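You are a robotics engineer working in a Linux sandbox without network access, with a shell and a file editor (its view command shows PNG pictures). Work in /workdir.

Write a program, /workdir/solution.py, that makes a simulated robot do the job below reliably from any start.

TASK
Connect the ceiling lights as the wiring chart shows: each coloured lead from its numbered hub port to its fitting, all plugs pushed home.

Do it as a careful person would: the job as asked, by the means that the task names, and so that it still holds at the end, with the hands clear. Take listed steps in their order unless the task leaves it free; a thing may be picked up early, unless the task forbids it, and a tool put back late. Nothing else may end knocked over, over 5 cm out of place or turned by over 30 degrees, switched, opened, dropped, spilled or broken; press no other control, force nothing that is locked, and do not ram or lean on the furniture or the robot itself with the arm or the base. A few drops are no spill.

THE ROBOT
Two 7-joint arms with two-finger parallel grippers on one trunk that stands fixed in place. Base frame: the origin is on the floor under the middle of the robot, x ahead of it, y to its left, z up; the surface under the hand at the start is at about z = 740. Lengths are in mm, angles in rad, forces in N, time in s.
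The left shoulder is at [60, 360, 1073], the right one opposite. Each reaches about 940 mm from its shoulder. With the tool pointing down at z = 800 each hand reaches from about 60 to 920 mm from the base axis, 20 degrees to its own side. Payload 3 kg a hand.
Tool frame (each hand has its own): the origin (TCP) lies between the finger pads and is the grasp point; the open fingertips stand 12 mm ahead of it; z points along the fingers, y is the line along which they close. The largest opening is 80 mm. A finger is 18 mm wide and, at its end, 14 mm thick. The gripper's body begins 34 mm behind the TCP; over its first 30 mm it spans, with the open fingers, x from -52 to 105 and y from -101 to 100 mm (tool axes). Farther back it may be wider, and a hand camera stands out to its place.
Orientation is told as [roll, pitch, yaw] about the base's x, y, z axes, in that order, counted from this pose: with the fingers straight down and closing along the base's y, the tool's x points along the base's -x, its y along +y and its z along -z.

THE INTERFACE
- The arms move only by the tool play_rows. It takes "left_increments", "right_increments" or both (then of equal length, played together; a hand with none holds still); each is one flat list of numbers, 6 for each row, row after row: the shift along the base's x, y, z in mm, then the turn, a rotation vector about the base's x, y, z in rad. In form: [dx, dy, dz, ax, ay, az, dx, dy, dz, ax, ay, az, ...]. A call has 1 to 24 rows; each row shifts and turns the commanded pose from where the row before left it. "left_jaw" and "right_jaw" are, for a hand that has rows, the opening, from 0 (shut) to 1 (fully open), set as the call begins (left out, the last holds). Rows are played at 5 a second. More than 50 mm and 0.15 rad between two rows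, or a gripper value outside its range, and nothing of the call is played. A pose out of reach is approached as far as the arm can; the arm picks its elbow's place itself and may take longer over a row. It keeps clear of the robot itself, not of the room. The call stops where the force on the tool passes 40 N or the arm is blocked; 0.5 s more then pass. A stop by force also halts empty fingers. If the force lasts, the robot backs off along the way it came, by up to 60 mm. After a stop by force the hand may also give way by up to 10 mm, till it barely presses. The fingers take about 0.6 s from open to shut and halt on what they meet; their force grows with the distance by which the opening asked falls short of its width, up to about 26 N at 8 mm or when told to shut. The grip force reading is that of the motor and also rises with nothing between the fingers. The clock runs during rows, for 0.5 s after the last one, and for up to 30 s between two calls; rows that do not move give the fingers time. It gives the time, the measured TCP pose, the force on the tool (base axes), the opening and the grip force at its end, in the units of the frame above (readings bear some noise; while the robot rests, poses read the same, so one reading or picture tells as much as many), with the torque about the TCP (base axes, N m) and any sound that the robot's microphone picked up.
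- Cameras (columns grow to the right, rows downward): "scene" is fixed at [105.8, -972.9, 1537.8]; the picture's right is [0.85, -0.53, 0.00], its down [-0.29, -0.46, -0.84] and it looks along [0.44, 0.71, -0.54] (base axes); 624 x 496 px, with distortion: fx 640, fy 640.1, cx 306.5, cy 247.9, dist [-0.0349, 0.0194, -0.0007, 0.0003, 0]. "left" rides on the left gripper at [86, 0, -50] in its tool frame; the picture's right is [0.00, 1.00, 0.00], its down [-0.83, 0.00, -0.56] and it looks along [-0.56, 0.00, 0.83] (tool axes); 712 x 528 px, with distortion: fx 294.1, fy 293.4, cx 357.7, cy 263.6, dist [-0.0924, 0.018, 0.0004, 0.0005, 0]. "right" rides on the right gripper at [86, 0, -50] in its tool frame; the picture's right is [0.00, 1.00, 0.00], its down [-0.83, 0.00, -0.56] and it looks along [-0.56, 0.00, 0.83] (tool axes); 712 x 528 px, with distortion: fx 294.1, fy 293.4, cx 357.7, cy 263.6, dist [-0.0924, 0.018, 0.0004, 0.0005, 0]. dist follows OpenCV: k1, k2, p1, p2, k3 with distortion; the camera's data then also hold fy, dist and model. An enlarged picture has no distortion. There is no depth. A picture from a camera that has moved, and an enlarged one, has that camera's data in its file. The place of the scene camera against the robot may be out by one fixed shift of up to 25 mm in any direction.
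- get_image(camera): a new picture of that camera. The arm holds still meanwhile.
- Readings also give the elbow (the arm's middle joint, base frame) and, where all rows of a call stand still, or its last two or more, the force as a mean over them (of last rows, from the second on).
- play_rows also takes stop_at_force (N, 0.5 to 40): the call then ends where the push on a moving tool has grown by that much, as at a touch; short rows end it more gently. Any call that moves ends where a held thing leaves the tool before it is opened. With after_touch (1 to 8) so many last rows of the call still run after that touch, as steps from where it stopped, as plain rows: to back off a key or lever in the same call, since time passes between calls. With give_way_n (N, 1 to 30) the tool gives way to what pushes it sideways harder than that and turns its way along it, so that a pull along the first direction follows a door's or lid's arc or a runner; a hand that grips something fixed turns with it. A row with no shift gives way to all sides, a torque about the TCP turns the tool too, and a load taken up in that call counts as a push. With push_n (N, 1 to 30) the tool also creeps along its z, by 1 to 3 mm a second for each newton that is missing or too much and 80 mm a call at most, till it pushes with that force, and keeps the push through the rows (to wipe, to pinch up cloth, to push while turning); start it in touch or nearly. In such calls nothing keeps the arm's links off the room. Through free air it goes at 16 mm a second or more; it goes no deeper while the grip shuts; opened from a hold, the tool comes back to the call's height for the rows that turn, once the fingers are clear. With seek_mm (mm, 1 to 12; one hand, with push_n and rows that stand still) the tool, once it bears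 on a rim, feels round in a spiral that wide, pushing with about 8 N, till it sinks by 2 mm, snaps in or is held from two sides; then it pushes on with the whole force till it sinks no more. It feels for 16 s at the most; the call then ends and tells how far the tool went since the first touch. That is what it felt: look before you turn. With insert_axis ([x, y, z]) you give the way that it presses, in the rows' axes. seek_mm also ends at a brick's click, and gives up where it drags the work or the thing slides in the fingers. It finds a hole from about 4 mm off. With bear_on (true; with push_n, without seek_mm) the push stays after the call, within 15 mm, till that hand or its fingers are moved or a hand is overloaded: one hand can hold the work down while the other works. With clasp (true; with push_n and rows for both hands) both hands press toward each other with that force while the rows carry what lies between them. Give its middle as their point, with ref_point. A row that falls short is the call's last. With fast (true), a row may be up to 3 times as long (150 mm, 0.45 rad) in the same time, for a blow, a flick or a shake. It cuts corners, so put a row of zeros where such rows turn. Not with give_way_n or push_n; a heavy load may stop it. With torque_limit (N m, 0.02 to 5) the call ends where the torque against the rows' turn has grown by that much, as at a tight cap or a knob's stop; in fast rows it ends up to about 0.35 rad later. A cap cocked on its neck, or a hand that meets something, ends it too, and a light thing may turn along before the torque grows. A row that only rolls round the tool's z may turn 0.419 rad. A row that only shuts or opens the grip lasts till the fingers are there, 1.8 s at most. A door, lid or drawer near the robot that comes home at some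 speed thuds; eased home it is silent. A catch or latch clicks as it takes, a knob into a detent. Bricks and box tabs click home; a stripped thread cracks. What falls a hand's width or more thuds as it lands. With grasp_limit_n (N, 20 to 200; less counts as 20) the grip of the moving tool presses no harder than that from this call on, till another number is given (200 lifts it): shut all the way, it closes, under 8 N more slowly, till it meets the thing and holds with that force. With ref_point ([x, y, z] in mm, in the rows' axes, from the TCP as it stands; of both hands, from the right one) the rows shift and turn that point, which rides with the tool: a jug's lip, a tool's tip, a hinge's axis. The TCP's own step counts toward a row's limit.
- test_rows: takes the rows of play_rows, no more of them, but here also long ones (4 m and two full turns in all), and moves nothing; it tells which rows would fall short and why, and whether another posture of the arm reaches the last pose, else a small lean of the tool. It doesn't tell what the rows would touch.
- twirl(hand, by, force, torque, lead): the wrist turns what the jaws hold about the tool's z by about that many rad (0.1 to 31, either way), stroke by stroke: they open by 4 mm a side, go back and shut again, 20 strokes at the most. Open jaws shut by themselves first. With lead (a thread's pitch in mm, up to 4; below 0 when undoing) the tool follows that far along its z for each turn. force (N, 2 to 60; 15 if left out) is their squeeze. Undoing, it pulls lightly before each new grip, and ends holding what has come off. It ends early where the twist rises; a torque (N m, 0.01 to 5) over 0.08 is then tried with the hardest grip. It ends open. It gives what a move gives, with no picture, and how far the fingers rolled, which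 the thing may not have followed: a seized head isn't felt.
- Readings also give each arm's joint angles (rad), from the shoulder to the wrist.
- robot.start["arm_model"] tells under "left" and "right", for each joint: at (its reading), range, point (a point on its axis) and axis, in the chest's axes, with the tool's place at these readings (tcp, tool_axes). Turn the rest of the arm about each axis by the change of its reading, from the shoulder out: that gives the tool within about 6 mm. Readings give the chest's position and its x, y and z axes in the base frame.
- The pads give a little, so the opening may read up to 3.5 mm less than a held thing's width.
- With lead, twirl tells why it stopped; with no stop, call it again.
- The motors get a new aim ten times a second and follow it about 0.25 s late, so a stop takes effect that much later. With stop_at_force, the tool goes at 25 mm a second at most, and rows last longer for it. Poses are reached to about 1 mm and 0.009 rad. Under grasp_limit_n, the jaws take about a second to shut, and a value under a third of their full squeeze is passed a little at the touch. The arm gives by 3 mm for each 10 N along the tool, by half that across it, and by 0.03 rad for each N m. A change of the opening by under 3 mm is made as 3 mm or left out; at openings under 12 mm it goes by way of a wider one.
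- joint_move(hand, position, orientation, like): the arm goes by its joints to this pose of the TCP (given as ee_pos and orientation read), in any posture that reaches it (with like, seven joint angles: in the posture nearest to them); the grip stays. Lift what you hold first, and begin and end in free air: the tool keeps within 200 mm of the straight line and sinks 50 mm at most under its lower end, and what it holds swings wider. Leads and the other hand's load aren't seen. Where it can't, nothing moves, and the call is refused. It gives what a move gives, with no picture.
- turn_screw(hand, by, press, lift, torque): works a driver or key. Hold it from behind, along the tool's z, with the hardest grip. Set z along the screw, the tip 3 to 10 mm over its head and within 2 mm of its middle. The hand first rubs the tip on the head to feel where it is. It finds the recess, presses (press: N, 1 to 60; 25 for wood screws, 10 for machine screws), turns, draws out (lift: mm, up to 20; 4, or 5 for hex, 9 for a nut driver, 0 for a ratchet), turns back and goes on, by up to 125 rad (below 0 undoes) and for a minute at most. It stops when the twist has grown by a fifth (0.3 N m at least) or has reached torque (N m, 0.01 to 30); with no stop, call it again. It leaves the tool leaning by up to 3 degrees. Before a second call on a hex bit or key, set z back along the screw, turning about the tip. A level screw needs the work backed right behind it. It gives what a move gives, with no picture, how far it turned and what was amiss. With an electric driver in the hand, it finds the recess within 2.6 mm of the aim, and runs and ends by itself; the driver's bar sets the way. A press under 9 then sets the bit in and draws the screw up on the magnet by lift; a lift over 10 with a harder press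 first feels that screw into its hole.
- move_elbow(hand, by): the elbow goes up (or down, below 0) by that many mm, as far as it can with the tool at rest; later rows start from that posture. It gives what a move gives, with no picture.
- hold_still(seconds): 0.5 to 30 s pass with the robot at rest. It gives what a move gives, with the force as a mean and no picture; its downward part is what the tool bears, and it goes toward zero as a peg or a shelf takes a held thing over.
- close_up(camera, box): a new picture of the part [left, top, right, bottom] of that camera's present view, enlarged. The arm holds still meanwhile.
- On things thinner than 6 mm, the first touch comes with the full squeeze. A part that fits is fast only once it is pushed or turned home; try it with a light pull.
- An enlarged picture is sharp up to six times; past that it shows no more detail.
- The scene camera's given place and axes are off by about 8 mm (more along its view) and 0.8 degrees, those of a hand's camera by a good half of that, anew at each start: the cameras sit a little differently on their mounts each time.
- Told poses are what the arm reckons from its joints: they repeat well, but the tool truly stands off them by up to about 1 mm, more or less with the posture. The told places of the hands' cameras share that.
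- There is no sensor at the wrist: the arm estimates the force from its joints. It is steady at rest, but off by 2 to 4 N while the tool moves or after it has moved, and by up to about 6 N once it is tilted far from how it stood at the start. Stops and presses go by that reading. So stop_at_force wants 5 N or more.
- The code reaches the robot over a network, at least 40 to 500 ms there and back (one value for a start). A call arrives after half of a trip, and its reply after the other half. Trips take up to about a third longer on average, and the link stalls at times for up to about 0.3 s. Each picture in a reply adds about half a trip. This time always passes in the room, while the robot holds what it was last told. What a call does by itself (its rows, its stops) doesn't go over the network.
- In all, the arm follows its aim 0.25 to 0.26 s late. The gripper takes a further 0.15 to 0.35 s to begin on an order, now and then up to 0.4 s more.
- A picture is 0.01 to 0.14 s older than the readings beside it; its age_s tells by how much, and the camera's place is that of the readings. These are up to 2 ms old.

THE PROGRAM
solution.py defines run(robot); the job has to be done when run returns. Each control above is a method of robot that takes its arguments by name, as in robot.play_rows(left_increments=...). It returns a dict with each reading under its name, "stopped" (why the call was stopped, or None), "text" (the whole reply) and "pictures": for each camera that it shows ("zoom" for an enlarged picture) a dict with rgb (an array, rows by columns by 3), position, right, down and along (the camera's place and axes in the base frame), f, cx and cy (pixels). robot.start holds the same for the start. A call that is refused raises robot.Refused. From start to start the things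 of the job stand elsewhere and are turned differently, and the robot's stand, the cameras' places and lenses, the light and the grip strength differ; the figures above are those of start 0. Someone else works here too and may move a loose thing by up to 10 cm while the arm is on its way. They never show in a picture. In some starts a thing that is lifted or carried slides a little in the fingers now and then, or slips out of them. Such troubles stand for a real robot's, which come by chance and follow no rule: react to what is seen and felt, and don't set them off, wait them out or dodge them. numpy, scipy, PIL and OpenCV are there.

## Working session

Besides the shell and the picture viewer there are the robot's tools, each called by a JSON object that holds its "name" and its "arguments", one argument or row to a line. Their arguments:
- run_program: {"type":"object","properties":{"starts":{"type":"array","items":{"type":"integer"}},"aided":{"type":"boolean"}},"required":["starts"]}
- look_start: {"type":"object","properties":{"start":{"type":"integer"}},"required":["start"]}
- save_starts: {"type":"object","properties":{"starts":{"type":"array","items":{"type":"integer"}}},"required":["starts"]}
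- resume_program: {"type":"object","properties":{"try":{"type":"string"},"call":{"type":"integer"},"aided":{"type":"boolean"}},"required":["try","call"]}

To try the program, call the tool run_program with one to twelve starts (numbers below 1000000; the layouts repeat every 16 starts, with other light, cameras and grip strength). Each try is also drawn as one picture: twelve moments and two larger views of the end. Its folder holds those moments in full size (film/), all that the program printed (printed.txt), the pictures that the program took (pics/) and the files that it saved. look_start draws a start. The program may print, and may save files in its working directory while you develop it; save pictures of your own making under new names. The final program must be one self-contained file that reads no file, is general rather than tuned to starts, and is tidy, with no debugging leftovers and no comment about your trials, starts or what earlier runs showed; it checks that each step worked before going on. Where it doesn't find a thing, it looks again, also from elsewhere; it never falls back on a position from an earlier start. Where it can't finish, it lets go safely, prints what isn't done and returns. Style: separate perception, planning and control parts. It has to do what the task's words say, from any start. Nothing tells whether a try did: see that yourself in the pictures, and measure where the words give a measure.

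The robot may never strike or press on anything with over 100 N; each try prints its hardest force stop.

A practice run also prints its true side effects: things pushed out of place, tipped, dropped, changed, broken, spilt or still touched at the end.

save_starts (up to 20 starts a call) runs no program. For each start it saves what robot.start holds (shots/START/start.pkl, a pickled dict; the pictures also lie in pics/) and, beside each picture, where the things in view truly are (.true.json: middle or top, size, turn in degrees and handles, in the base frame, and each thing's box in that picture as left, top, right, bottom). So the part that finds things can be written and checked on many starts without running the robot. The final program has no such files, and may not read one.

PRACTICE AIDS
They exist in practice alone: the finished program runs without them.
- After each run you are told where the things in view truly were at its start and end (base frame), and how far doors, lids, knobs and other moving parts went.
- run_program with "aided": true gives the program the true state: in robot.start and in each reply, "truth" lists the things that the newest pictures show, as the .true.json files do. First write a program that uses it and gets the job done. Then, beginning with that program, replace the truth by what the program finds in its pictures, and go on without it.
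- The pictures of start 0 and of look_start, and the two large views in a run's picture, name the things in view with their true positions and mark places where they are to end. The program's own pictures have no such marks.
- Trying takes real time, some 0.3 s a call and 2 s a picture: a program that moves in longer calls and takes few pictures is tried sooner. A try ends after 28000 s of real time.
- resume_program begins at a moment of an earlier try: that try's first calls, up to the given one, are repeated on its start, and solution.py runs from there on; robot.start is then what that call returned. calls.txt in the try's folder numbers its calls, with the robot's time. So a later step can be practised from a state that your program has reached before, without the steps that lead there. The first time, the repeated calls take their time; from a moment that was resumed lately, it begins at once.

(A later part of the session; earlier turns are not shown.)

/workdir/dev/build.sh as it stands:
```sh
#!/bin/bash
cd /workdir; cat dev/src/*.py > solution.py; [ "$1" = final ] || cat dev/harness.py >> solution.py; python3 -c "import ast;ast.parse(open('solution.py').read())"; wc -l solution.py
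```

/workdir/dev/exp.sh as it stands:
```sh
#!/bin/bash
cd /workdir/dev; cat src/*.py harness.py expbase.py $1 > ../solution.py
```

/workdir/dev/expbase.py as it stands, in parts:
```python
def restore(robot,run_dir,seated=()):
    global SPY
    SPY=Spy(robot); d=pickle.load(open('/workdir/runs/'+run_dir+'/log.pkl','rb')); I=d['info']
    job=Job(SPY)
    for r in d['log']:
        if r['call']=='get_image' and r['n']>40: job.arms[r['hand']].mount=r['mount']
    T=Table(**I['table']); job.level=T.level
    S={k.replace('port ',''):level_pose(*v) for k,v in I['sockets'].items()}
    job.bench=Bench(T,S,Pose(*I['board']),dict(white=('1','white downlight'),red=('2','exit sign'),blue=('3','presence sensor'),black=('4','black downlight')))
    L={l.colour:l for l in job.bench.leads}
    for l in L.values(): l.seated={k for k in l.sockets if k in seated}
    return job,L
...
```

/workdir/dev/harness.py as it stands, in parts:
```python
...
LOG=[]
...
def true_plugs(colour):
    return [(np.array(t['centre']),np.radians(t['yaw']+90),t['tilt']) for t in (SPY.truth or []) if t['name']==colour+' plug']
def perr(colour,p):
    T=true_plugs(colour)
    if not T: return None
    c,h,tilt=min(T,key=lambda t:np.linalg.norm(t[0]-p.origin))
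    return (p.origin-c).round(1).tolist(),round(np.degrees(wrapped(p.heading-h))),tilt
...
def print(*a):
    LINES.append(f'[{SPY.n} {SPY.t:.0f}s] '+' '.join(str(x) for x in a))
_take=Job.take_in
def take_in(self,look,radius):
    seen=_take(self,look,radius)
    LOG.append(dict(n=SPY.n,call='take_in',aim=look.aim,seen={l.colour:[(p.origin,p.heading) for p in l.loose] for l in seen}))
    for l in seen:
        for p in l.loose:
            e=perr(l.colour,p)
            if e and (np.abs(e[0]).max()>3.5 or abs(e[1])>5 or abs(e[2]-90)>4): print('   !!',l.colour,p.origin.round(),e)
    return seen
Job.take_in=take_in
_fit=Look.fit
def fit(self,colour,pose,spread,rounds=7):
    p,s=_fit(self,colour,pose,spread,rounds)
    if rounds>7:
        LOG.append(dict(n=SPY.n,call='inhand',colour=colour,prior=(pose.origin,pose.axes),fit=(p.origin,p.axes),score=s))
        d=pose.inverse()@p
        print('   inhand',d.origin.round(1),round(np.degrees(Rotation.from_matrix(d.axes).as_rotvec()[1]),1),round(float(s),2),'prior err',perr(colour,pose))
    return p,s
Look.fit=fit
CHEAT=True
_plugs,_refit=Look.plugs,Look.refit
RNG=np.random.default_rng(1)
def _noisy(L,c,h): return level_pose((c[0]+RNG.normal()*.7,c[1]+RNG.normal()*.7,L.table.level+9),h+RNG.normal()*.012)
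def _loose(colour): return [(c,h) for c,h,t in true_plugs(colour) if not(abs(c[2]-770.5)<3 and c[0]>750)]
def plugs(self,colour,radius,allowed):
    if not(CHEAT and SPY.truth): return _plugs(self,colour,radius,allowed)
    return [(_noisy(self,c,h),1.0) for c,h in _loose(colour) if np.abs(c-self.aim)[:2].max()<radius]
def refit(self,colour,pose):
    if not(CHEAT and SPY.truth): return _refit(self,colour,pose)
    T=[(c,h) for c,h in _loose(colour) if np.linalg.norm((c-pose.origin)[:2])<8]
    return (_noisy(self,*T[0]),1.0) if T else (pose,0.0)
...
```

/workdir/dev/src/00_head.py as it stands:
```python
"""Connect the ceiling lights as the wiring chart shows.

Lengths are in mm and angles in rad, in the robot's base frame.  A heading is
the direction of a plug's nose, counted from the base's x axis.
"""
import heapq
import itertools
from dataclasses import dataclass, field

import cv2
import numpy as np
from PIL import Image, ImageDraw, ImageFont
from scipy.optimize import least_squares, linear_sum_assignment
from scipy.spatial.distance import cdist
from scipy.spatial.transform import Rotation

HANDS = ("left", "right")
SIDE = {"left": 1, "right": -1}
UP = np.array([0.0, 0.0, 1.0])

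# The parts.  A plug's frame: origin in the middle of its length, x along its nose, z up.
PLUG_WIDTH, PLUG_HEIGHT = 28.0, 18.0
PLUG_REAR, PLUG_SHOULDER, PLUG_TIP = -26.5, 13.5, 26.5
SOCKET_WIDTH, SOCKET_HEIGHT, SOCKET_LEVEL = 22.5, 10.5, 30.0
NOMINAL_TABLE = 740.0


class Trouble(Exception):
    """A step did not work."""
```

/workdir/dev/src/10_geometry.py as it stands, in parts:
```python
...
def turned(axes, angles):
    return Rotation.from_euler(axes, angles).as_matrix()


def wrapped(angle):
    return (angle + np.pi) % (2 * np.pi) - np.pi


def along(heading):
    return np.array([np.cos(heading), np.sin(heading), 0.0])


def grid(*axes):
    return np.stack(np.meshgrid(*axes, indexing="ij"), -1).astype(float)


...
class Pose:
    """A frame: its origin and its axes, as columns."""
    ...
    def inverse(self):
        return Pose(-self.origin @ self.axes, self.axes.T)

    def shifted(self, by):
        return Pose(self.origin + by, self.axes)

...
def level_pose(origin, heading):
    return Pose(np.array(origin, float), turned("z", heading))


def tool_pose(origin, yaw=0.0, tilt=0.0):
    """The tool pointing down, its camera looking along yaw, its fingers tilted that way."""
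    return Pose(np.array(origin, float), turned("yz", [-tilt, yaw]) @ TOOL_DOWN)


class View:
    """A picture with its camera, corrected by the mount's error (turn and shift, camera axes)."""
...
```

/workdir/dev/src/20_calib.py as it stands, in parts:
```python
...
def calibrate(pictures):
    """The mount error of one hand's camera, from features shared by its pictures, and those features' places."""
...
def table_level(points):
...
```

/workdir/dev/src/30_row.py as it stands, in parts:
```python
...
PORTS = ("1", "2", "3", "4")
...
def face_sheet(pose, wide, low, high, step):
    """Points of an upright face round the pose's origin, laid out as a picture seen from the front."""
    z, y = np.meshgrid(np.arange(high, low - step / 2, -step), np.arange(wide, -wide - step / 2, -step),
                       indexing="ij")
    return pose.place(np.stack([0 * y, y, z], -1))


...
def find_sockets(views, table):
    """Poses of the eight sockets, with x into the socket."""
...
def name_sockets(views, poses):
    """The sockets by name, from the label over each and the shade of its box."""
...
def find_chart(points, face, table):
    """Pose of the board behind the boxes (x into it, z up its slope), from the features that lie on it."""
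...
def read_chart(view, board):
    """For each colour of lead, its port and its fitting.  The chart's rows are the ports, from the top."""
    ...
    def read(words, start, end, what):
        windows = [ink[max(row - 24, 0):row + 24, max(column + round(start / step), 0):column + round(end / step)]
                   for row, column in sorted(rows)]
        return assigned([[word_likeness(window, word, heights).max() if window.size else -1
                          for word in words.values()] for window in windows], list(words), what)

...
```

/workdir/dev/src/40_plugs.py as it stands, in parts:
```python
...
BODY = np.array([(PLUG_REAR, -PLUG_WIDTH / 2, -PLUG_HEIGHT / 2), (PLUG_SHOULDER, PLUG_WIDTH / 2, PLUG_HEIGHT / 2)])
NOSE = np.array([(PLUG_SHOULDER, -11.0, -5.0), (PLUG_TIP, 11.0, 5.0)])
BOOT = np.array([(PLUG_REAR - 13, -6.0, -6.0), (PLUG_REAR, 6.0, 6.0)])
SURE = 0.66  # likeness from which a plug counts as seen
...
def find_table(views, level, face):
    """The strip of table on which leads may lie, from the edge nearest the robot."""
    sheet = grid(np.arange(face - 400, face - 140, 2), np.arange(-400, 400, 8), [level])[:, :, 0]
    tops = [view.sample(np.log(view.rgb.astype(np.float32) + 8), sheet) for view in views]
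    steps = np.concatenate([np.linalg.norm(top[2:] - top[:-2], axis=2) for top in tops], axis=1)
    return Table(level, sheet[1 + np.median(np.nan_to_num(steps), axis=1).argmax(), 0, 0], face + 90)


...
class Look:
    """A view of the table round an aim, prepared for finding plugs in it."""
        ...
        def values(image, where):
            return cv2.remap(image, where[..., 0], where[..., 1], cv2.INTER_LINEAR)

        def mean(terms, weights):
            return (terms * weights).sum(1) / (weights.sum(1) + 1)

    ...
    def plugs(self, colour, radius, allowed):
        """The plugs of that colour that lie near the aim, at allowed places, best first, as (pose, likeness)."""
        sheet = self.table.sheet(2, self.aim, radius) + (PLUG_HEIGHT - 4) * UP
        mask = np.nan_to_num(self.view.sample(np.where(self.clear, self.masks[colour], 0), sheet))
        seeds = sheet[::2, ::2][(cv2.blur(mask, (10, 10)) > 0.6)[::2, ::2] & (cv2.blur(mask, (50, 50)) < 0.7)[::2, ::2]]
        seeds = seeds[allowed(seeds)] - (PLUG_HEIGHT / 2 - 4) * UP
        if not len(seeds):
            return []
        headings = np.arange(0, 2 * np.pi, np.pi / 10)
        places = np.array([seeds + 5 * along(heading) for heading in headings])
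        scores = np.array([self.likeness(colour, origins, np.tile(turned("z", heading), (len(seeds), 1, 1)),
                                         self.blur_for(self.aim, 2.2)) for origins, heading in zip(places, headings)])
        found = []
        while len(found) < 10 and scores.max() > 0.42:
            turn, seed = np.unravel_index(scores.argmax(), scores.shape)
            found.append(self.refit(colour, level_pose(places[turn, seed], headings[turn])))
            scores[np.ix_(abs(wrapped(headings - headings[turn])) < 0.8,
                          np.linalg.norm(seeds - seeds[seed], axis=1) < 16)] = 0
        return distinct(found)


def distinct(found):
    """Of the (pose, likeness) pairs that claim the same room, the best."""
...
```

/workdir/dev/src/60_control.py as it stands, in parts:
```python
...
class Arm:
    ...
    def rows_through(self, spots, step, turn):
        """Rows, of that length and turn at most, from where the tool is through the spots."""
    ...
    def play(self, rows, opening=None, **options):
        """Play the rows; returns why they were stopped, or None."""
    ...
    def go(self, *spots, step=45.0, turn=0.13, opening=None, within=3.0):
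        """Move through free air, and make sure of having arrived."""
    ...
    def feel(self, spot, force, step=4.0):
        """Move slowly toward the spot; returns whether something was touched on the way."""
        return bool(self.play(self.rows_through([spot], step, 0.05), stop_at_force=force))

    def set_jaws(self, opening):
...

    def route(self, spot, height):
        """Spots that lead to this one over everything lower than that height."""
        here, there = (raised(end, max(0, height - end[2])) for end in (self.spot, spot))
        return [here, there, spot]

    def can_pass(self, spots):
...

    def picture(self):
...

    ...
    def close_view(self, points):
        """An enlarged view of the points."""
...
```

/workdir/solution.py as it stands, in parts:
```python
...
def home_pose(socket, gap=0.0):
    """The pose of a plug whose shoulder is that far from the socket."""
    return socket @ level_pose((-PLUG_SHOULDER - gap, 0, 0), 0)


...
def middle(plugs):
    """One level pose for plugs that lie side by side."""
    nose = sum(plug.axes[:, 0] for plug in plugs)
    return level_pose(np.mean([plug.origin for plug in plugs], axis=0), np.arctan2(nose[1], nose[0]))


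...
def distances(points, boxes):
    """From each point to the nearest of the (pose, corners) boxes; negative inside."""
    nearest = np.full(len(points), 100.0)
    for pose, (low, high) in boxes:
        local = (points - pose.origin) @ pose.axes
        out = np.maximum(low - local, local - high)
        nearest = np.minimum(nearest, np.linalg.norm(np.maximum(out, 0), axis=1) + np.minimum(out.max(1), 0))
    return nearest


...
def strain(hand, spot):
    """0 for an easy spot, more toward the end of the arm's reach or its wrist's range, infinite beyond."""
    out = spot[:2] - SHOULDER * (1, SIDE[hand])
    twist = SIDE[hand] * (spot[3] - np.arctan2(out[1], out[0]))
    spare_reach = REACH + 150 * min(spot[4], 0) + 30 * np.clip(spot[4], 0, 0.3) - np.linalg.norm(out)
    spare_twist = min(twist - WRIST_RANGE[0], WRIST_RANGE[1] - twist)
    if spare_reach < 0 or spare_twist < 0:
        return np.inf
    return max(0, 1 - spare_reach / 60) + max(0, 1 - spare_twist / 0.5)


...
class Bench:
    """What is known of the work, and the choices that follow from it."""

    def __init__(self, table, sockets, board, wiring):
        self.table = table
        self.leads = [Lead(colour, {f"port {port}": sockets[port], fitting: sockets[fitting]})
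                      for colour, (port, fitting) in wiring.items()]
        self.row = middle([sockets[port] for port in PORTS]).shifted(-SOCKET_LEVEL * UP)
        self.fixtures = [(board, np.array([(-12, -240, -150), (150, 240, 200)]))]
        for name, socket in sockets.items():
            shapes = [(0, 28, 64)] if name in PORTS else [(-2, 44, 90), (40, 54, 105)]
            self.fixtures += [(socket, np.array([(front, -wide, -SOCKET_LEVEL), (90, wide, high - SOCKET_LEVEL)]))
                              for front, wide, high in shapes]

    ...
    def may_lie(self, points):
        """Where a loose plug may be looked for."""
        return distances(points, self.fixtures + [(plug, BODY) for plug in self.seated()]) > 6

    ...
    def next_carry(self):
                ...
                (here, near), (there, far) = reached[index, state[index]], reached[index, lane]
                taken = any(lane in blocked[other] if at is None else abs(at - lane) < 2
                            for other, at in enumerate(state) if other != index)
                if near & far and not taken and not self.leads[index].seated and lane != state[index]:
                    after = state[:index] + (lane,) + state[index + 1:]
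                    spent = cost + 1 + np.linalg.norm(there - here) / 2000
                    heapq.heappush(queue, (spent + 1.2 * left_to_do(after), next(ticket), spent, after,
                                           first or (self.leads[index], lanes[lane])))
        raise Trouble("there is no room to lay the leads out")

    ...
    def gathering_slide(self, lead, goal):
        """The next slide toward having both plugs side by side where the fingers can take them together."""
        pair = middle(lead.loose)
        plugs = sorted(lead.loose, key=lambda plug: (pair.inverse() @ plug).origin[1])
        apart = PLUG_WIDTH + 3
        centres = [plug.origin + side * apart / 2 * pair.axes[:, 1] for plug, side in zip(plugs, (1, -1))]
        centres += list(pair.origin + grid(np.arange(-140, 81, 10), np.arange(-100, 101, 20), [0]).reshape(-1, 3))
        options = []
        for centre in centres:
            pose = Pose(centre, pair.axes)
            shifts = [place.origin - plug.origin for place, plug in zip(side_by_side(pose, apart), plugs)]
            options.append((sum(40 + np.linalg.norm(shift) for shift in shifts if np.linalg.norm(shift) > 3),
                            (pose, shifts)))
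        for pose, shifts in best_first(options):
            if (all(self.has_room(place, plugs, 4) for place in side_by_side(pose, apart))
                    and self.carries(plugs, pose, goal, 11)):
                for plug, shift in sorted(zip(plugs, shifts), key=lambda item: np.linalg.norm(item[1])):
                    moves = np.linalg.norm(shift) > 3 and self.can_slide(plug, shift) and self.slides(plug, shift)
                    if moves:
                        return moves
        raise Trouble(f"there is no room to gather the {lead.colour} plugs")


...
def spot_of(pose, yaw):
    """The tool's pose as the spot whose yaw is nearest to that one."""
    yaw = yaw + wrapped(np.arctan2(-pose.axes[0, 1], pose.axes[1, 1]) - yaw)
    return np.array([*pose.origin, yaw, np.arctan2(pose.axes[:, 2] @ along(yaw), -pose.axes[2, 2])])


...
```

View /workdir/v/m.png

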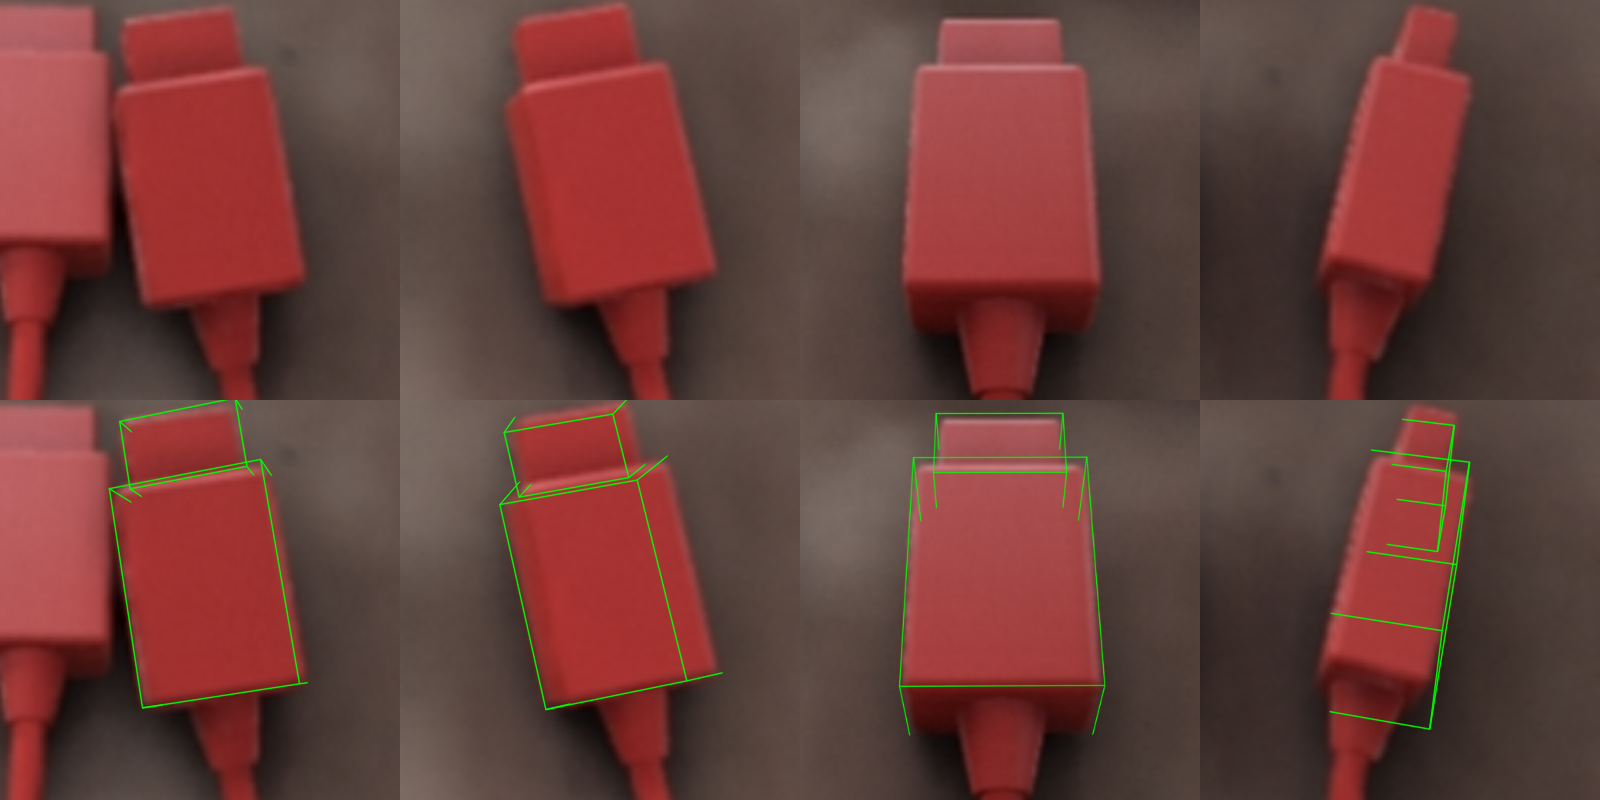

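```bash
cd /workdir/dev; cp -r src src_v1; cat > src/50_plan.py <<'E'
# ======================================================================
# Planning
# ======================================================================
# A spot is a pose of the tool, given as x, y, z, yaw and tilt (see tool_pose); its yaw is not wrapped.

SHOULDER, REACH, WRIST_RANGE = np.array([60.0, 360.0]), 790.0, (-3.95, 2.2)
CABLE_LENGTH = 420.0
CORD = np.array([(BOOT[0, 0] - 25, -4.0, -9.0), (BOOT[0, 0], 4.0, 3.0)])  # the stiff start of a cable
LANE_DEPTH, LANE_STEP = 122.0, 55.0  # from the sockets to the plugs laid out, and from one lane to the next
OWN_LANES = (-3.5, -1.5, 1.5, 3.5)  # in steps from the middle of the hub


@dataclass(eq=False)
class Lead:
    colour: str
    sockets: dict  # name -> pose, the hub's port first
    loose: list = field(default_factory=list)  # poses of the plugs that lie on the table, as last seen
    seated: set = field(default_factory=set)  # names of the sockets that hold a plug of it

    @property
    def span(self):
        port, fitting = self.sockets.values()
        return np.linalg.norm(port.origin - fitting.origin)

    def ends(self):
        return self.loose + [home_pose(self.sockets[name]) for name in self.seated]

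    def next_socket(self):
        """The farther socket comes first: that spreads the springy cable, so the other plug is not dragged along."""
        return max((name for name in self.sockets if name not in self.seated),
                   key=lambda name: np.linalg.norm(self.sockets[name].origin - middle(self.loose).origin))

    def plug_for(self, name):
        """The loose plug that gets to that socket without crossing the other."""
        side = self.sockets[name].origin[1] - middle(self.sockets.values()).origin[1]
        return max(self.loose, key=lambda plug: side * plug.origin @ middle(self.loose).axes[:, 1])


@dataclass(eq=False)
class Move:
    """What one hand is to do: come down at start with that opening, and go to the end at that height."""
    hand: str
    start: np.ndarray
    end: np.ndarray
    opening: float = 0.0
    lift: float = 0.0


def best_first(options):
    return [option for cost, option in sorted(options, key=lambda item: item[0]) if cost < np.inf]


def home_pose(socket, gap=0.0):
    """The pose of a plug whose shoulder is that far from the socket."""
    return socket @ level_pose((-PLUG_SHOULDER - gap, 0, 0), 0)


def spot_pose(spot):
    return tool_pose(spot[:3], *spot[3:])


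def spot_of(pose, yaw):
    """The tool's pose as the spot whose yaw is nearest to that one."""
    yaw = yaw + wrapped(np.arctan2(-pose.axes[0, 1], pose.axes[1, 1]) - yaw)
    return np.array([*pose.origin, yaw, np.arctan2(pose.axes[:, 2] @ along(yaw), -pose.axes[2, 2])])


def raised(spot, by):
    return spot + (0, 0, by, 0, 0)


def astride(plug, back, lean, half_turns, skew=0.0):
    """The spot for taking a level plug so far behind its middle, the fingers leaning toward its nose.

    With an odd number of half turns the camera is on the side of the nose.
    """
    rise = 4 - PLUG_HEIGHT / 2 + 12 * np.cos(lean) + 9 * abs(np.sin(lean))
    return np.array([*plug.place((-back, 0, rise)), plug.heading + half_turns * np.pi + skew, lean * (-1) ** half_turns])


def opening_for(count, skew=0.0):
    return 80.0 if count == 2 else PLUG_WIDTH / np.cos(skew) + 24 * abs(np.tan(skew)) + 11


def middle(plugs):
    """One level pose for plugs that lie side by side."""
    nose = sum(plug.axes[:, 0] for plug in plugs)
    return level_pose(np.mean([plug.origin for plug in plugs], axis=0), np.arctan2(nose[1], nose[0]))


def side_by_side(lane, apart):
    return [lane @ level_pose((0, side * apart / 2, 0), 0) for side in (-1, 1)]


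def block(x, y, z, step=10):
    return grid(*(np.linspace(a, b, 1 + int(np.ceil(abs(b - a) / step))) for a, b in (x, y, z))).reshape(-1, 3)


def are_gathered(plugs):
    """Whether the open fingers fit round both plugs."""
    first, second = (middle(plugs).inverse() @ plug for plug in plugs)
    corners = np.vstack([plug.place(block(*BODY.T, step=50)) for plug in (first, second)])
    return (np.ptp(corners[:, 1]) < 71 and abs(first.origin[0] - second.origin[0]) < 14
            and abs(first.heading - second.heading) < 0.45)


def outline(plugs):
    """Points, seen from above, on two plugs and along the likely course of their cable."""
    share = np.linspace(0, 1, 40)[:, None]
    weights = np.hstack([(1 - share) ** 3, 3 * share * (1 - share) ** 2, 3 * share ** 2 * (1 - share), share ** 3])
    for reach in range(40, 400, 10):
        first, second = (plug.place([(PLUG_REAR, 0, 0), (PLUG_REAR - reach, 0, 0)]) for plug in plugs)
        cable = weights @ np.vstack([first, second[::-1]])
        if np.linalg.norm(np.diff(cable, axis=0), axis=1).sum() > CABLE_LENGTH:
            break
    bodies = [plug.place(grid((-20, -7, 7, 22), (-11, 11), (0,)).reshape(-1, 3)) for plug in plugs]
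    return np.vstack(bodies + [cable])[:, :2]


GRIPPER_BODY = np.vstack([
    block((-22, 22), (-101, 101), (-34, -34), 15), block((-30, 30), (-101, 101), (-46, -46), 15),
    block((-30, 30), (-101, 101), (-70, -100), 30), block((-52, -28), (-21, 21), (-46, -86), 14),
    block((30, 77), (-15, 15), (-55, -55), 15), block((77, 111), (-14, 14), (-48, -82), 17)])
FINGER = np.vstack([block((-9, 9), (0, 14), (-6, 12)), block((-10, 10), (6, 20), (-16, -16)),
                    block((-10, 10), (12, 26), (-28, -28))])
PLUG_POINTS = np.vstack([block(*box.T, step=14) for box in (BODY, NOSE, BOOT)])


def gripper_points(spot, opening):
    finger = FINGER + (0, opening / 2, 0)
    return spot_pose(spot).place(np.vstack([GRIPPER_BODY, finger, finger * (1, -1, 1)]))


def plug_boxes(plugs):
    return [(plug, box) for plug in plugs for box in (BODY, NOSE, BOOT, CORD)]


def distances(points, boxes):
    """From each point to the nearest of the (pose, corners) boxes; negative inside."""
    nearest = np.full(len(points), 100.0)
    for pose, (low, high) in boxes:
        local = (points - pose.origin) @ pose.axes
        out = np.maximum(low - local, local - high)
        nearest = np.minimum(nearest, np.linalg.norm(np.maximum(out, 0), axis=1) + np.minimum(out.max(1), 0))
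    return nearest


def clearance(points, boxes):
    centre = points.mean(0)
    reach = np.linalg.norm(points - centre, axis=1).max() + 30
    near = [(pose, box) for pose, box in boxes
            if np.linalg.norm(pose.place(box.mean(0)) - centre) < reach + np.linalg.norm(box[1] - box[0]) / 2]
    return distances(points, near).min()


def strain(hand, spot):
    """0 for an easy spot, more toward the end of the arm's reach or its wrist's range, infinite beyond."""
    out = spot[:2] - SHOULDER * (1, SIDE[hand])
    twist = spot[3] - np.arctan2(out[1], out[0])
    outward = spot[4] * np.cos(twist)
    spare_reach = REACH + 150 * min(outward, 0) + 30 * np.clip(outward, 0, 0.3) - np.linalg.norm(out)
    spare_twist = min(SIDE[hand] * twist - WRIST_RANGE[0], WRIST_RANGE[1] - SIDE[hand] * twist)
    if spare_reach < 0 or spare_twist < 0:
        return np.inf
    return max(0, 1 - spare_reach / 60) + max(0, 1 - spare_twist / 0.5)


def by_either_hand(cost, start, end, *details):
    """The (cost, move) pairs of the hands that can go from start to end."""
    costs = {hand: cost + strain(hand, start) + strain(hand, end) for hand in HANDS}
    return [(costs[hand], Move(hand, start, end, *details)) for hand in HANDS if costs[hand] < np.inf]


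class Bench:
    """What is known of the work, and the choices that follow from it."""

    def __init__(self, table, sockets, board, wiring):
        self.table = table
        self.leads = [Lead(colour, {f"port {port}": sockets[port], f"the {fitting}": sockets[fitting]})
                      for colour, (port, fitting) in wiring.items()]
        self.row = middle([sockets[port] for port in PORTS]).shifted(-SOCKET_LEVEL * UP)
        self.fixtures = [(board, np.array([(-12, -240, -150), (150, 240, 200)]))]
        for name, socket in sockets.items():
            shapes = [(0, 28, 64)] if name in PORTS else [(-2, 44, 90), (40, 54, 105)]
            self.fixtures += [(socket, np.array([(front, -wide, -SOCKET_LEVEL), (90, wide, high - SOCKET_LEVEL)]))
                              for front, wide, high in shapes]

    # ---- Room

    def seated(self):
        return [home_pose(lead.sockets[name]) for lead in self.leads for name in lead.seated]

    def loose(self, but=()):
        return [plug for lead in self.leads for plug in lead.loose if plug not in but]

    def obstacles(self, but=()):
        return self.fixtures + plug_boxes(self.seated() + self.loose(but))

    def may_lie(self, points):
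        """Where a loose plug may be looked for."""
        return distances(points, self.fixtures + [(plug, BODY) for plug in self.seated()]) > 6

    def has_room(self, plug, but, margin):
        return plug.origin[0] > self.table.front + 60 and clearance(plug.place(PLUG_POINTS), self.obstacles(but)) >= margin

    def gripper_fits(self, spot, opening, obstacles, margin):
        return (spot_pose(spot).place(GRIPPER_BODY)[:, 2].min() > self.table.level + 14
                and clearance(gripper_points(spot, opening), obstacles) >= margin)

    # ---- Lanes: each lead is laid out, noses toward the sockets, near its port

    def lane(self, offset):
        return self.row @ level_pose((-LANE_DEPTH, offset, PLUG_HEIGHT / 2), 0)

    def own_offset(self, lead):
        ports = sorted(self.leads, key=lambda other: next(iter(other.sockets.values())).origin[1])
        return OWN_LANES[ports.index(lead)] * LANE_STEP

    def is_laid_out(self, lead):
        lane = self.lane(self.own_offset(lead)).inverse()
        return all((abs((lane @ plug).origin[:2]) < 50).all() and abs((lane @ plug).heading) < 0.6
                   for plug in lead.loose)

    def next_carry(self, leads):
        """The first (lead, lane) of the shortest series of carries that lays these leads out, or None."""
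        offsets = np.arange(-8.5, 9) * LANE_STEP
        lanes = [self.lane(offset) for offset in offsets]
        rooms = [outline(side_by_side(lane, 70)) for lane in lanes]
        goals = [int(abs(offsets - self.own_offset(lead)).argmin()) for lead in leads]
        done = [self.is_laid_out(lead) for lead in leads]
        blocked = [{k for k, room in enumerate(rooms) if cdist(room, outline(lead.loose)).min() < 12} for lead in leads]

        def place(index, lane):
            """Where that lead is when in that lane, and the hands that reach it there."""
            origin = middle(leads[index].loose).origin if lane is None else lanes[lane].origin
            spot = np.array([min(origin[0], lanes[0].origin[0]) - 7, origin[1], 0, 0, 0])
            return origin, {hand for hand in HANDS if strain(hand, spot) < np.inf}

        def left_to_do(state):
            return sum(lane != goal and not (lane is None and ready) for lane, goal, ready in zip(state, goals, done))

        places = {key: place(*key) for key in itertools.product(range(len(leads)), [None, *range(len(lanes))])}
        ticket = itertools.count()
        queue, visited = [(0, 0, 0, (None,) * len(leads), None)], set()
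        while queue:
            _, _, cost, state, first = heapq.heappop(queue)
            if not left_to_do(state):
                return first
            if state in visited:
                continue
            visited.add(state)
            for index, lane in itertools.product(range(len(state)), range(len(lanes))):
                (here, near), (there, far) = places[index, state[index]], places[index, lane]
                taken = any(lane in blocked[other] if at is None else abs(at - lane) < 2
                            for other, at in enumerate(state) if other != index)
                if near & far and not taken and lane != state[index]:
                    after = state[:index] + (lane,) + state[index + 1:]
                    spent = cost + 1 + np.linalg.norm(there - here) / 2000
                    heapq.heappush(queue, (spent + 1.2 * left_to_do(after), next(ticket), spent, after,
                                           first or (leads[index], lanes[lane])))
        raise Trouble("there is no room to lay the leads out")

    # ---- Ways to move plugs, best first

    def carries(self, plugs, pose, goal, margin):
        """Ways to take the plugs, whose middle is at that pose, and set them down at the goal."""
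        obstacles, opening, options = self.obstacles(plugs), opening_for(len(plugs)), []
        for lean, half_turns in itertools.product((0, 0.25, -0.25, 0.5, -0.5), range(-2, 3)):
            start = astride(pose, 7 + 8 * lean, lean, half_turns)
            if not by_either_hand(0, start, start) or not self.gripper_fits(start, opening, obstacles, margin):
                continue
            for turn in wrapped(goal.heading - pose.heading) + 2 * np.pi * np.arange(-1, 2):
                end = np.array([*goal.place((-7 - 8 * lean, 0, 0))[:2], start[2], start[3] + turn, start[4]])
                if abs(turn) < 4.3 and self.gripper_fits(end, opening, self.fixtures, margin):
                    loop_inward = max(0, -np.cos(pose.heading + np.linspace(0, turn, 20)).min()) ** 2
                    options += by_either_hand(abs(turn) / 4 + 2 * abs(lean) + 2 * loop_inward, start, end, opening,
                                              135 + 65 * (loop_inward > 0.2))
        return best_first(options)

    def carries_toward(self, plug, socket):
        """Ways to take one plug to the free place that is nearest to the socket."""
        places = [self.row @ level_pose((-depth, offset, PLUG_HEIGHT / 2), 0)
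                  for depth in (LANE_DEPTH, LANE_DEPTH + 40) for offset in np.arange(-400, 401, 25)]
        for place in sorted(places, key=lambda place: np.linalg.norm(place.origin - socket.origin)):
            moves = self.has_room(place, [plug], 25) and self.carries([plug], plug, place, 3)
            if moves:
                return moves
        return []

    def insertions(self, plug, socket, obstacles, margin):
        """Ways to take the plug and push it into the socket.  Closing fingers turn a skew plug straight."""
        options = []
        for half_turns, whole_turns in itertools.product((-1, 1), (-1, 0, 1)):
            for skew, lean, back in itertools.product((0, 0.25, -0.25, 0.5, -0.5), (0.45, 0.65), (15, 22)):
                start = astride(plug, back, lean, half_turns + 2 * whole_turns, skew)
                end = astride(home_pose(socket), back, lean, half_turns)
                opening, lift = opening_for(1, skew), min(100, 30 + 0.3 * abs(end[1] - start[1]))
                ways = by_either_hand(6 * abs(skew) + 3 * lean + back / 20, start, end, opening, lift)
                if ways and abs(end[3] - start[3]) < 1.9 and self.gripper_fits(start, opening, obstacles, margin):
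                    options += ways
        return best_first(options)

    def slides(self, plug, shift):
        """Ways to press the shut fingertips on the plug and slide it by that much, if its path is free."""
        touching = min(clearance(plug.place(PLUG_POINTS), self.obstacles([plug])), 1) - 1.5
        if not all(self.has_room(plug.shifted(share * shift), [plug], touching) for share in np.linspace(0.2, 1, 5)):
            return []
        fixed, loose, options = self.fixtures + plug_boxes(self.seated()), plug_boxes(self.loose([plug])), []
        touch = plug.place((BODY[:, 0].mean(), 0, PLUG_HEIGHT / 2))
        for yaw, tilt, aside in itertools.product(np.pi / 6 * np.arange(-7, 8), (0, 0.3, -0.3, -0.6), (0, -6, 6)):
            tip = tool_pose((0, 0, 0), yaw, tilt).place((9 * np.sign(tilt), 0, 12))
            start = np.array([*(touch + aside * plug.axes[:, 1] - tip), yaw, tilt])
            end = start + (*shift[:2], 0, 0, 0)
            points = np.vstack([gripper_points(spot, 0) for spot in (start, (start + end) / 2, end)])
            if by_either_hand(0, start, end) and clearance(points, fixed) >= 5:
                crowding = max(0, 7 - clearance(points, loose))
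                options += by_either_hand(crowding + 4 * abs(tilt) + abs(yaw) / 4 + abs(aside) / 20, start, end)
        return best_first(options)

    def freeing_slides(self, plug, socket, movable, tried):
        """The shortest slide of a movable plug, to a place not yet tried, after which the plug can be taken.

        A slide along the cable tends to spring back, so it counts as longer.
        """
        ways = itertools.product(movable, range(14, 160, 12), np.pi / 8 * np.arange(16))
        for moved, shift in best_first((length * (1 + 1.5 * abs(np.cos(direction))) + 5 * (moved is not plug),
                                        (moved, length * along(moved.heading + direction)))
                                       for moved, length, direction in ways):
            there = moved.shifted(shift)
            if any(np.linalg.norm(there.origin - place) < 22 for place in tried) or not self.has_room(there, [moved], 5):
                continue
            taken, others = (there, []) if moved is plug else (plug, [there])
            if self.insertions(taken, socket, self.obstacles([plug, moved]) + plug_boxes(others), 6):
                moves = self.slides(moved, shift)
                if moves:
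                    tried.append(there.origin)
                    return moves
        return []

    def gathering_slides(self, lead, goal):
        """The next slide toward having both plugs side by side where the fingers can take them together."""
        pair = middle(lead.loose)
        plugs = sorted(lead.loose, key=lambda plug: (pair.inverse() @ plug).origin[1])
        apart = PLUG_WIDTH + 3
        centres = [plug.origin + side * apart / 2 * pair.axes[:, 1] for plug, side in zip(plugs, (1, -1))]
        centres += list(pair.origin + grid(np.arange(-140, 81, 10), np.arange(-100, 101, 20), [0]).reshape(-1, 3))
        options = []
        for centre in centres:
            pose = Pose(centre, pair.axes)
            shifts = [place.origin - plug.origin for place, plug in zip(side_by_side(pose, apart), plugs)]
            needed = [(plug, shift) for plug, shift in zip(plugs, shifts) if np.linalg.norm(shift) > 3]
            options.append((sum(40 + np.linalg.norm(shift) for _, shift in needed), (pose, needed)))
        for pose, needed in best_first(options):
            if (all(self.has_room(place, plugs, 4) for place in side_by_side(pose, apart))
                    and self.carries(plugs, pose, goal, 9)):
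                for plug, shift in sorted(needed, key=lambda item: np.linalg.norm(item[1])):
                    moves = self.slides(plug, shift)
                    if moves:
                        return moves
        return []


E
cat > src/70_job.py <<'E'
# ======================================================================
# Control: the job
# ======================================================================

# Spots of the left hand, z over the table; the right hand's are their mirror images.
PARKED = np.array([450, 520, 310, 0, 0])
SURVEY = np.array([(660, 440, 260, 0, -0.15), (660, 120, 260, 0, -0.15), (680, -20, 180, 0.7, 0.3),
                   (680, 30, 170, 0, 0.3), (680, 260, 170, 0, 0.3), (690, 330, 180, -0.7, 0.3),
                   (740, 40, 320, 0, 0.55)])
SURVEY_SHIFTS = np.array([(0, 0, 0, 0, 0), (-25, 30, 15, 0.15, 0), (-10, -30, 30, -0.15, 0)])
TRAVEL_HEIGHT, HOVER_HEIGHT = 140.0, 75.0


class Hindered(Trouble):
    """Something beside a plug keeps the fingers from taking it."""


def mirrored(spot, hand, level):
    return raised(spot * (1, SIDE[hand], 1, SIDE[hand], 1), level)


class Job:
    def __init__(self, robot):
        self.robot = robot
        self.arms = {hand: Arm(robot, hand) for hand in HANDS}
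        self.active = None
        self.level = NOMINAL_TABLE
        self.bench = None

    # ---- Getting about

    def travel(self, arm, spot, opening=80.0):
        up, *rest = arm.route(spot, self.level + TRAVEL_HEIGHT)
        if up[2] > arm.spot[2] + 5:
            arm.go(up)
        arm.go(*rest, opening=opening)

    def use(self, hand):
        """That arm, once the other is out of its way."""
        if hand != self.active:
            for other in set(HANDS) - {hand}:
                self.travel(self.arms[other], mirrored(PARKED, other, self.level))
            self.active = hand
        return self.arms[hand]

    def feasible(self, moves):
        """The first of the moves that its arm can make, and that arm."""
        for move in moves[:12]:
            arm = self.use(move.hand)
            way = [move.start, raised(move.start, move.lift), raised(move.end, move.lift), move.end]
            if arm.can_pass(arm.route(move.start, self.level + TRAVEL_HEIGHT)[:2] + way):
                return move, arm
        raise Trouble("neither arm can make the move")

    def let_go(self):
        """After a mishap: set down whatever is held, clear of the boxes, and rise."""
        arm = self.arms[self.active]
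        if arm.is_holding():
            clear = np.r_[min(arm.spot[0], self.bench.row.origin[0] - 95), arm.spot[1:]]
            arm.play(arm.rows_through([clear], 8.0, 0.1))
            self.set_down(arm, arm.spot)
        arm.play(arm.rows_through([raised(arm.spot, max(0, self.level + TRAVEL_HEIGHT - arm.spot[2]))], 20.0, 0.1))

    @contextmanager
    def attempt(self, what):
        try:
            yield
        except (Trouble, self.robot.Refused) as trouble:
            print(f"{what}: {trouble}")
            self.let_go()

    # ---- Looking

    def survey(self, shift):
        """Calibrate the cameras, and find the table, the sockets and what the chart asks for."""
        views, points = {}, []
        for hand in HANDS:
            arm, pictures = self.use(hand), []
            for spot in SURVEY:
                self.travel(arm, mirrored(spot + shift, hand, NOMINAL_TABLE))
                pictures.append(arm.picture())
            arm.mount, features = calibrate(pictures)
            views[hand] = [View(picture, arm.mount) for picture in pictures]
            points.append(features)
        points = np.vstack(points)
        self.level = table_level(points)
        of_table = [view for hand in HANDS for view in views[hand][:2]]
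        of_boxes = [view for hand in HANDS for view in views[hand][:-1]]
        sockets = name_sockets(of_boxes, find_sockets(of_boxes, self.level))
        face = middle(sockets.values()).origin[0]
        board = find_chart(points, face, self.level)
        arm = self.use("left" if board.origin[1] > 40 else "right")
        self.travel(arm, np.array([face - 40, board.origin[1], self.level + 320, 0, 0.55]) + shift)
        wiring = read_chart(arm.close_view(face_sheet(board, 240, -150, 170, 40).reshape(-1, 3)), board)
        self.bench = Bench(find_table(of_table, self.level, face), sockets, board, wiring)
        for view in of_table:
            self.take_in(Look(view, self.bench.table, np.array([face - 100, view.origin[1], self.level])), 260)

    def take_in(self, look, radius):
        """Note the leads whose loose plugs can all be seen near the look's aim; returns the plugs seen of each."""
        seen = {}
        for lead in self.bench.leads:
            wanted = 2 - len(lead.seated)
            seen[lead] = look.plugs(lead.colour, radius, self.bench.may_lie)[:wanted] if wanted else []
            if len(seen[lead]) == wanted:
                lead.loose = [pose for pose, _ in seen[lead]]
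        return seen

    def look_at(self, aim, yaw=0.0):
        """A look down on that place, with the arm in use if that reaches."""
        aim = np.array([*aim[:2], self.level])
        spot = np.array([*(aim - 20 * along(yaw) + 155 * UP), yaw, -0.1])
        hand = min(HANDS, key=lambda hand: (strain(hand, spot) + 2 * (hand != self.active), -SIDE[hand] * aim[1]))
        while strain(hand, spot) == np.inf:
            spot[:2] += 0.03 * (SHOULDER * (1, SIDE[hand]) - spot[:2])
        arm = self.use(hand)
        self.travel(arm, spot)
        return Look(arm.view(), self.bench.table, aim)

    def find(self, lead):
        """Look where the lead was last seen, then all along the table, from several sides."""
        aims = [(self.bench.row.origin[0] - 110, y, yaw) for yaw in (0, 0.5) for y in (0, 220, 440, -220, -440)]
        if lead.ends():
            x, y, _ = middle(lead.loose or lead.ends()).origin
            aims = [(x, y, yaw) for yaw in (0, 0.7, -0.7)] + sorted(aims, key=lambda aim: (aim[2], abs(aim[1] - y)))
        found, wanted = [], 2 - len(lead.seated)
        for x, y, yaw in aims:
            found = distinct(found + self.take_in(self.look_at((x, y), yaw), 190)[lead])
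            if len(found) >= wanted:
                lead.loose = [pose for pose, _ in found[:wanted]]
                return
        raise Trouble(f"the {lead.colour} lead cannot be found")

    def grip_of(self, arm, lead, grip):
        """The pose of the held plug in the tool's frame: that one, unless the camera sees it otherwise."""
        look = Look(arm.view(), self.bench.table, arm.pose.origin)
        return arm.pose.inverse() @ look.held(lead.colour, arm.pose @ grip)

    # ---- Handling plugs

    def slide(self, moves):
        """Press the shut fingertips on a plug and slide it over the table."""
        move, arm = self.feasible(moves)
        self.travel(arm, raised(move.start, HOVER_HEIGHT), opening=0.0)
        arm.go(raised(move.start, 30), step=20.0, within=1.5)
        if not arm.feel(raised(move.start, -5), force=6, step=2.0):
            raise Trouble("the plug was not under the fingertips")
        rows = arm.rows_through([arm.spot + move.end - move.start], 7.0, 0.1)
        arm.play([np.zeros(6)] * 2 + rows, push_n=6)
        arm.play(arm.rows_through([raised(arm.spot, 20)], 5.0, 0.1))

    def pick(self, arm, lead, plugs, move):
        """Take hold of one plug or two, after a last look from just above."""
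        self.travel(arm, raised(move.start, HOVER_HEIGHT))
        look = Look(arm.view(), self.bench.table, middle(plugs).origin)
        fits = [look.refit(lead.colour, plug) for plug in plugs]
        pose = middle([plug for plug, _ in fits])
        if min(score for _, score in fits) < SURE - 0.08 or np.linalg.norm(pose.origin - middle(plugs).origin) > 7:
            raise Trouble("the plug is no longer where it was")
        start = spot_of(pose @ middle(plugs).inverse() @ spot_pose(move.start), move.start[3])
        arm.go(raised(start, 38), step=15.0, opening=move.opening, within=1.2)
        if arm.feel(start, force=9) and arm.spot[2] > start[2] + 4:
            raise Hindered("the fingers met something on the way down")
        arm.set_jaws(0)
        if not arm.holds(len(plugs)):
            held = arm.opening
            arm.set_jaws(move.opening)
            raise Hindered(f"the fingers closed to {held:.0f} mm")

    def set_down(self, arm, spot):
        floor = np.array([*spot[:2], self.level + 14, *spot[3:]])
        arm.play(arm.rows_through([raised(floor, min(35, arm.spot[2] - floor[2]))], 20.0, 0.1))
        arm.feel(floor, force=6, step=3.0)
        arm.set_jaws(min(80, arm.opening + 12))

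    def carry(self, lead, plugs, moves):
        """Lift the plugs, with their cable, over everything else and set them down."""
        move, arm = self.feasible(moves)
        self.pick(arm, lead, plugs, move)
        with self.following(arm, lead, plugs):
            arm.go(raised(arm.spot, move.lift), step=25.0)
            arm.go(raised(move.end, move.lift), step=25.0, turn=0.1)
            self.set_down(arm, move.end)

    @contextmanager
    def following(self, arm, lead, plugs):
        """Keep track of held plugs, so that they are looked for where the hand ends."""
        start = arm.pose
        try:
            yield
        finally:
            shift = arm.pose @ start.inverse()
            lead.loose = [level_pose((*(shift @ plug).origin[:2], plug.origin[2]), (shift @ plug).heading)
                          if plug in plugs else plug for plug in lead.loose]

    def insert(self, lead, plug, name, moves):
        """Take the plug to the socket of that name and push it home."""
        move, arm = self.feasible(moves)
        socket = lead.sockets[name]
        self.pick(arm, lead, [plug], move)
        grip = spot_pose(raised(move.end, arm.spot[2] - move.start[2])).inverse() @ home_pose(socket)

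        def spot_for(gap):
            return spot_of(home_pose(socket, gap) @ grip.inverse(), move.end[3])

        with self.following(arm, lead, [plug]):
            arm.go(raised(arm.spot, move.lift), step=15.0)
            arm.go(np.r_[spot_for(45)[:2], arm.spot[2], spot_for(45)[3:]], spot_for(45), step=20.0, turn=0.08)
            for _ in range(3):
                grip = self.grip_of(arm, lead, grip)
                if not arm.holds(1) or not self.bench.gripper_fits(spot_for(0), PLUG_WIDTH, self.bench.fixtures, 1):
                    raise Trouble("the plug has shifted in the fingers")
                arm.go(spot_for(30), spot_for(19), step=10.0, turn=0.05, within=1.2)
                if arm.push_in(spot_for(0), socket.axes[:, 0]):
                    break
                print("   no snap")
                arm.go(spot_for(45), step=6.0)
            else:
                raise Trouble("the plug did not go home")
            lead.loose.remove(plug)
            lead.seated.add(name)
        arm.set_jaws(PLUG_WIDTH + 8)
        arm.go(arm.spot + (-5, 0, 45, 0, 0), step=12.0)

    # ---- The steps of the job

    def lay_out(self):
        """Bring each lead, both plugs at once, to its lane."""
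        bench = self.bench
        for lead in bench.leads:
            with self.attempt("Looking for the leads"):
                if not lead.loose:
                    self.find(lead)
        tries = Counter()
        for _ in range(60):
            with self.attempt("Laying the leads out"):
                leads = [lead for lead in bench.leads if lead.loose and tries[lead] < 14]
                lead, _ = bench.next_carry(leads) or (None, None)
                if lead is None:
                    return
                tries[lead] += 1
                self.find(lead)
                chosen, lane = bench.next_carry(leads) or (None, None)
                if chosen is lead:
                    self.move_toward(lead, lane, alone=tries[lead] % 7 == 0)

    def move_toward(self, lead, lane, alone):
        """Carry both plugs to the lane, or slide them together for that, or else carry the farther one alone."""
        bench = self.bench
        pair = middle(lead.loose)
        moves = are_gathered(lead.loose) and bench.carries(lead.loose, pair, lane, 5)
        if moves and not alone:
            print(f"carry {lead.colour} to {lane.origin.round()}")
            return self.carry(lead, lead.loose, moves)
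        parallel = all(abs(wrapped(plug.heading - pair.heading)) < 0.5 for plug in lead.loose)
        moves = parallel and not alone and bench.gathering_slides(lead, lane)
        if moves:
            print(f"gather {lead.colour}")
            return self.slide(moves)
        for plug in sorted(lead.loose, key=lambda plug: -np.linalg.norm(plug.origin - lane.origin)):
            moves = bench.carries_toward(plug, lane)
            if moves:
                print(f"carry one {lead.colour}")
                return self.carry(lead, [plug], moves)
        raise Trouble(f"the {lead.colour} lead cannot be taken")

    def connect(self, lead):
        """Plug in the next end of the lead."""
        bench, tried, hindered = self.bench, [], False
        for _ in range(14):
            with self.attempt(f"Plugging in the {lead.colour} lead"):
                self.find(lead)
                name = lead.next_socket()
                plug, socket = lead.plug_for(name), lead.sockets[name]
                moves = not hindered and bench.insertions(plug, socket, bench.obstacles([plug]), 3)
                if moves:
                    print(f"insert {lead.colour} {name} {moves[0].start.round(2).tolist()}")
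                    try:
                        return self.insert(lead, plug, name, moves)
                    except Hindered:
                        hindered = True
                        raise
                movable = [plug] if hindered else [other for other in bench.loose()
                                                   if np.linalg.norm(other.origin - plug.origin) < 70]
                hindered = False
                moves = bench.insertions(plug, socket, [], 0) and bench.freeing_slides(plug, socket, movable, tried)
                if moves:
                    print(f"free {lead.colour} {moves[0].start.round(2).tolist()} {(moves[0].end - moves[0].start)[:2].round()}")
                    self.slide(moves)
                else:
                    print(f"bring {lead.colour}")
                    self.carry(lead, [plug], bench.carries_toward(plug, socket))

    def work(self):
        for shift in SURVEY_SHIFTS:
            with self.attempt("Survey"):
                self.survey(shift)
                break
        else:
            return
        self.lay_out()
        for lead in sorted(self.bench.leads, key=lambda lead: -lead.span):
            for _ in lead.sockets:
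                self.connect(lead)


def run(robot):
    job = Job(robot)
    job.work()
    for hand in HANDS:
        job.use(hand)
E
python - <<'E'
def sub(f,a,b,n=1):
    s=open(f).read(); assert a in s,(f,a); open(f,'w').write(s.replace(a,b,n))
sub('src/00_head.py','from dataclasses','from collections import Counter\nfrom contextlib import contextmanager\nfrom dataclasses')
sub('src/60_control.py','''    def route(self''','''    def is_holding(self):
        return self.opening > 10 and self.reply[f"{self.hand}_gripper_force"] > 8

    def holds(self, count):
        """Whether the fingers are shut on so many plugs, across their width."""
        return abs(self.opening - count * (PLUG_WIDTH - 0.5)) < 1 + count

    def push_in(self, home, way):
        """Push the held plug that way, toward the spot at which it is home; returns whether it snapped in."""
        self.heard = ""
        self.feel(home + (*(2 * way), 0, 0), force=6, step=2.0)
        seeking, straight = {"push_n": 20, "seek_mm": 5}, {"push_n": 25}
        on_the_rim = (home - self.spot)[:3] @ way > 9
        notes = [round((home - self.spot)[:3] @ way, 1)]
        for push in (seeking, straight) if on_the_rim else (straight, seeking):
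            self.play(np.zeros((10, 6)), insert_axis=[float(value) for value in way], **push)
            notes += [len(push), round((home - self.spot)[:3] @ way, 1), self.heard]
            if "snap" in self.heard:
                break
        print("   gap", *notes)
        return "snap" in self.heard

    def route(self''')
sub('src/40_plugs.py','''    def plugs(self''','''    def held(self, colour, pose):
        """The pose of a plug in the fingers, which may have slid or tipped away from that one."""
        return max((self.fit(colour, pose @ Pose(np.zeros(3), turned("y", pitch)), (3, 0.6, 2.5, 0, 0.12, 0), rounds=12)
                    for pitch in (0, -0.25, 0.25)), key=lambda item: item[1])[0]

    def plugs(self''')
sub('src/40_plugs.py','return distinct(found)','return distinct([(pose, score) for pose, score in found if score > SURE])')
s=open('harness.py').read()
a=s.index('_take=Job.take_in'); b=s.index('CHEAT=True')
s=s[:a]+'''_take=Job.take_in
def take_in(self,look,radius):
    seen=_take(self,look,radius)
    LOG.append(dict(n=SPY.n,call='take_in',aim=look.aim,seen={l.colour:[(p.origin,p.heading,sc) for p,sc in F] for l,F in seen.items()},seated={l.colour:set(l.seated) for l in seen}))
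    for l,F in seen.items():
        for p,sc in F:
            e=perr(l.colour,p)
            if e and SPY.n>36 and (np.abs(e[0]).max()>4 or abs(e[1])>6 or abs(e[2]-90)>6): print('   !!',l.colour,p.origin.round(),round(float(sc),2),e)
    return seen
Job.take_in=take_in
def true_held(colour,pose):
    T=true_plugs(colour)
    if not T: return None
    c,h,t=min(T,key=lambda t:np.linalg.norm(t[0]-pose.origin))
    return Pose(c.astype(float),turned('yz',[-np.radians(t-90),h]))
def delta(a,b):
    d=a.inverse()@b; return d.origin.round(1).tolist(),round(np.degrees(Rotation.from_matrix(d.axes).as_rotvec()[1]))
_held=Look.held
def held(self,colour,pose):
    p=_held(self,colour,pose); t=true_held(colour,pose)
    LOG.append(dict(n=SPY.n,call='inhand',colour=colour,prior=(pose.origin,pose.axes),fit=(p.origin,p.axes)))
    print('   inhand fit',delta(pose,p),'true',t and delta(pose,t))
    if CHEAT and t:
        d=delta(pose,t)
        return pose@Pose(np.array([d[0][0],0,d[0][2]]),turned('y',np.radians(d[1]))) if max(abs(d[0][0]),abs(d[0][2]),abs(d[1]))>3 else pose
    return p
Look.held=held
'''+s[b:]
open('harness.py','w').write(s)
sub('expbase.py',"k.replace('port ','')","k.replace('port ','').replace('the ','')")
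E
./build.sh; cat > sl.sh <<'E'
#!/bin/bash
# short log
for d in "$@"; do echo "== $d"; grep -v 'inhand' /workdir/runs/$d/lines.txt | sed 's/ [0-9]*s\]/]/; s/Plugging in the//; s/Laying the leads out//; s/the commanded pose.*//; s/  */ /g' | cut -c1-150 | tr '\n' ' '; echo; done
E
chmod +x sl.sh
```

```text
1405 solution.py
```

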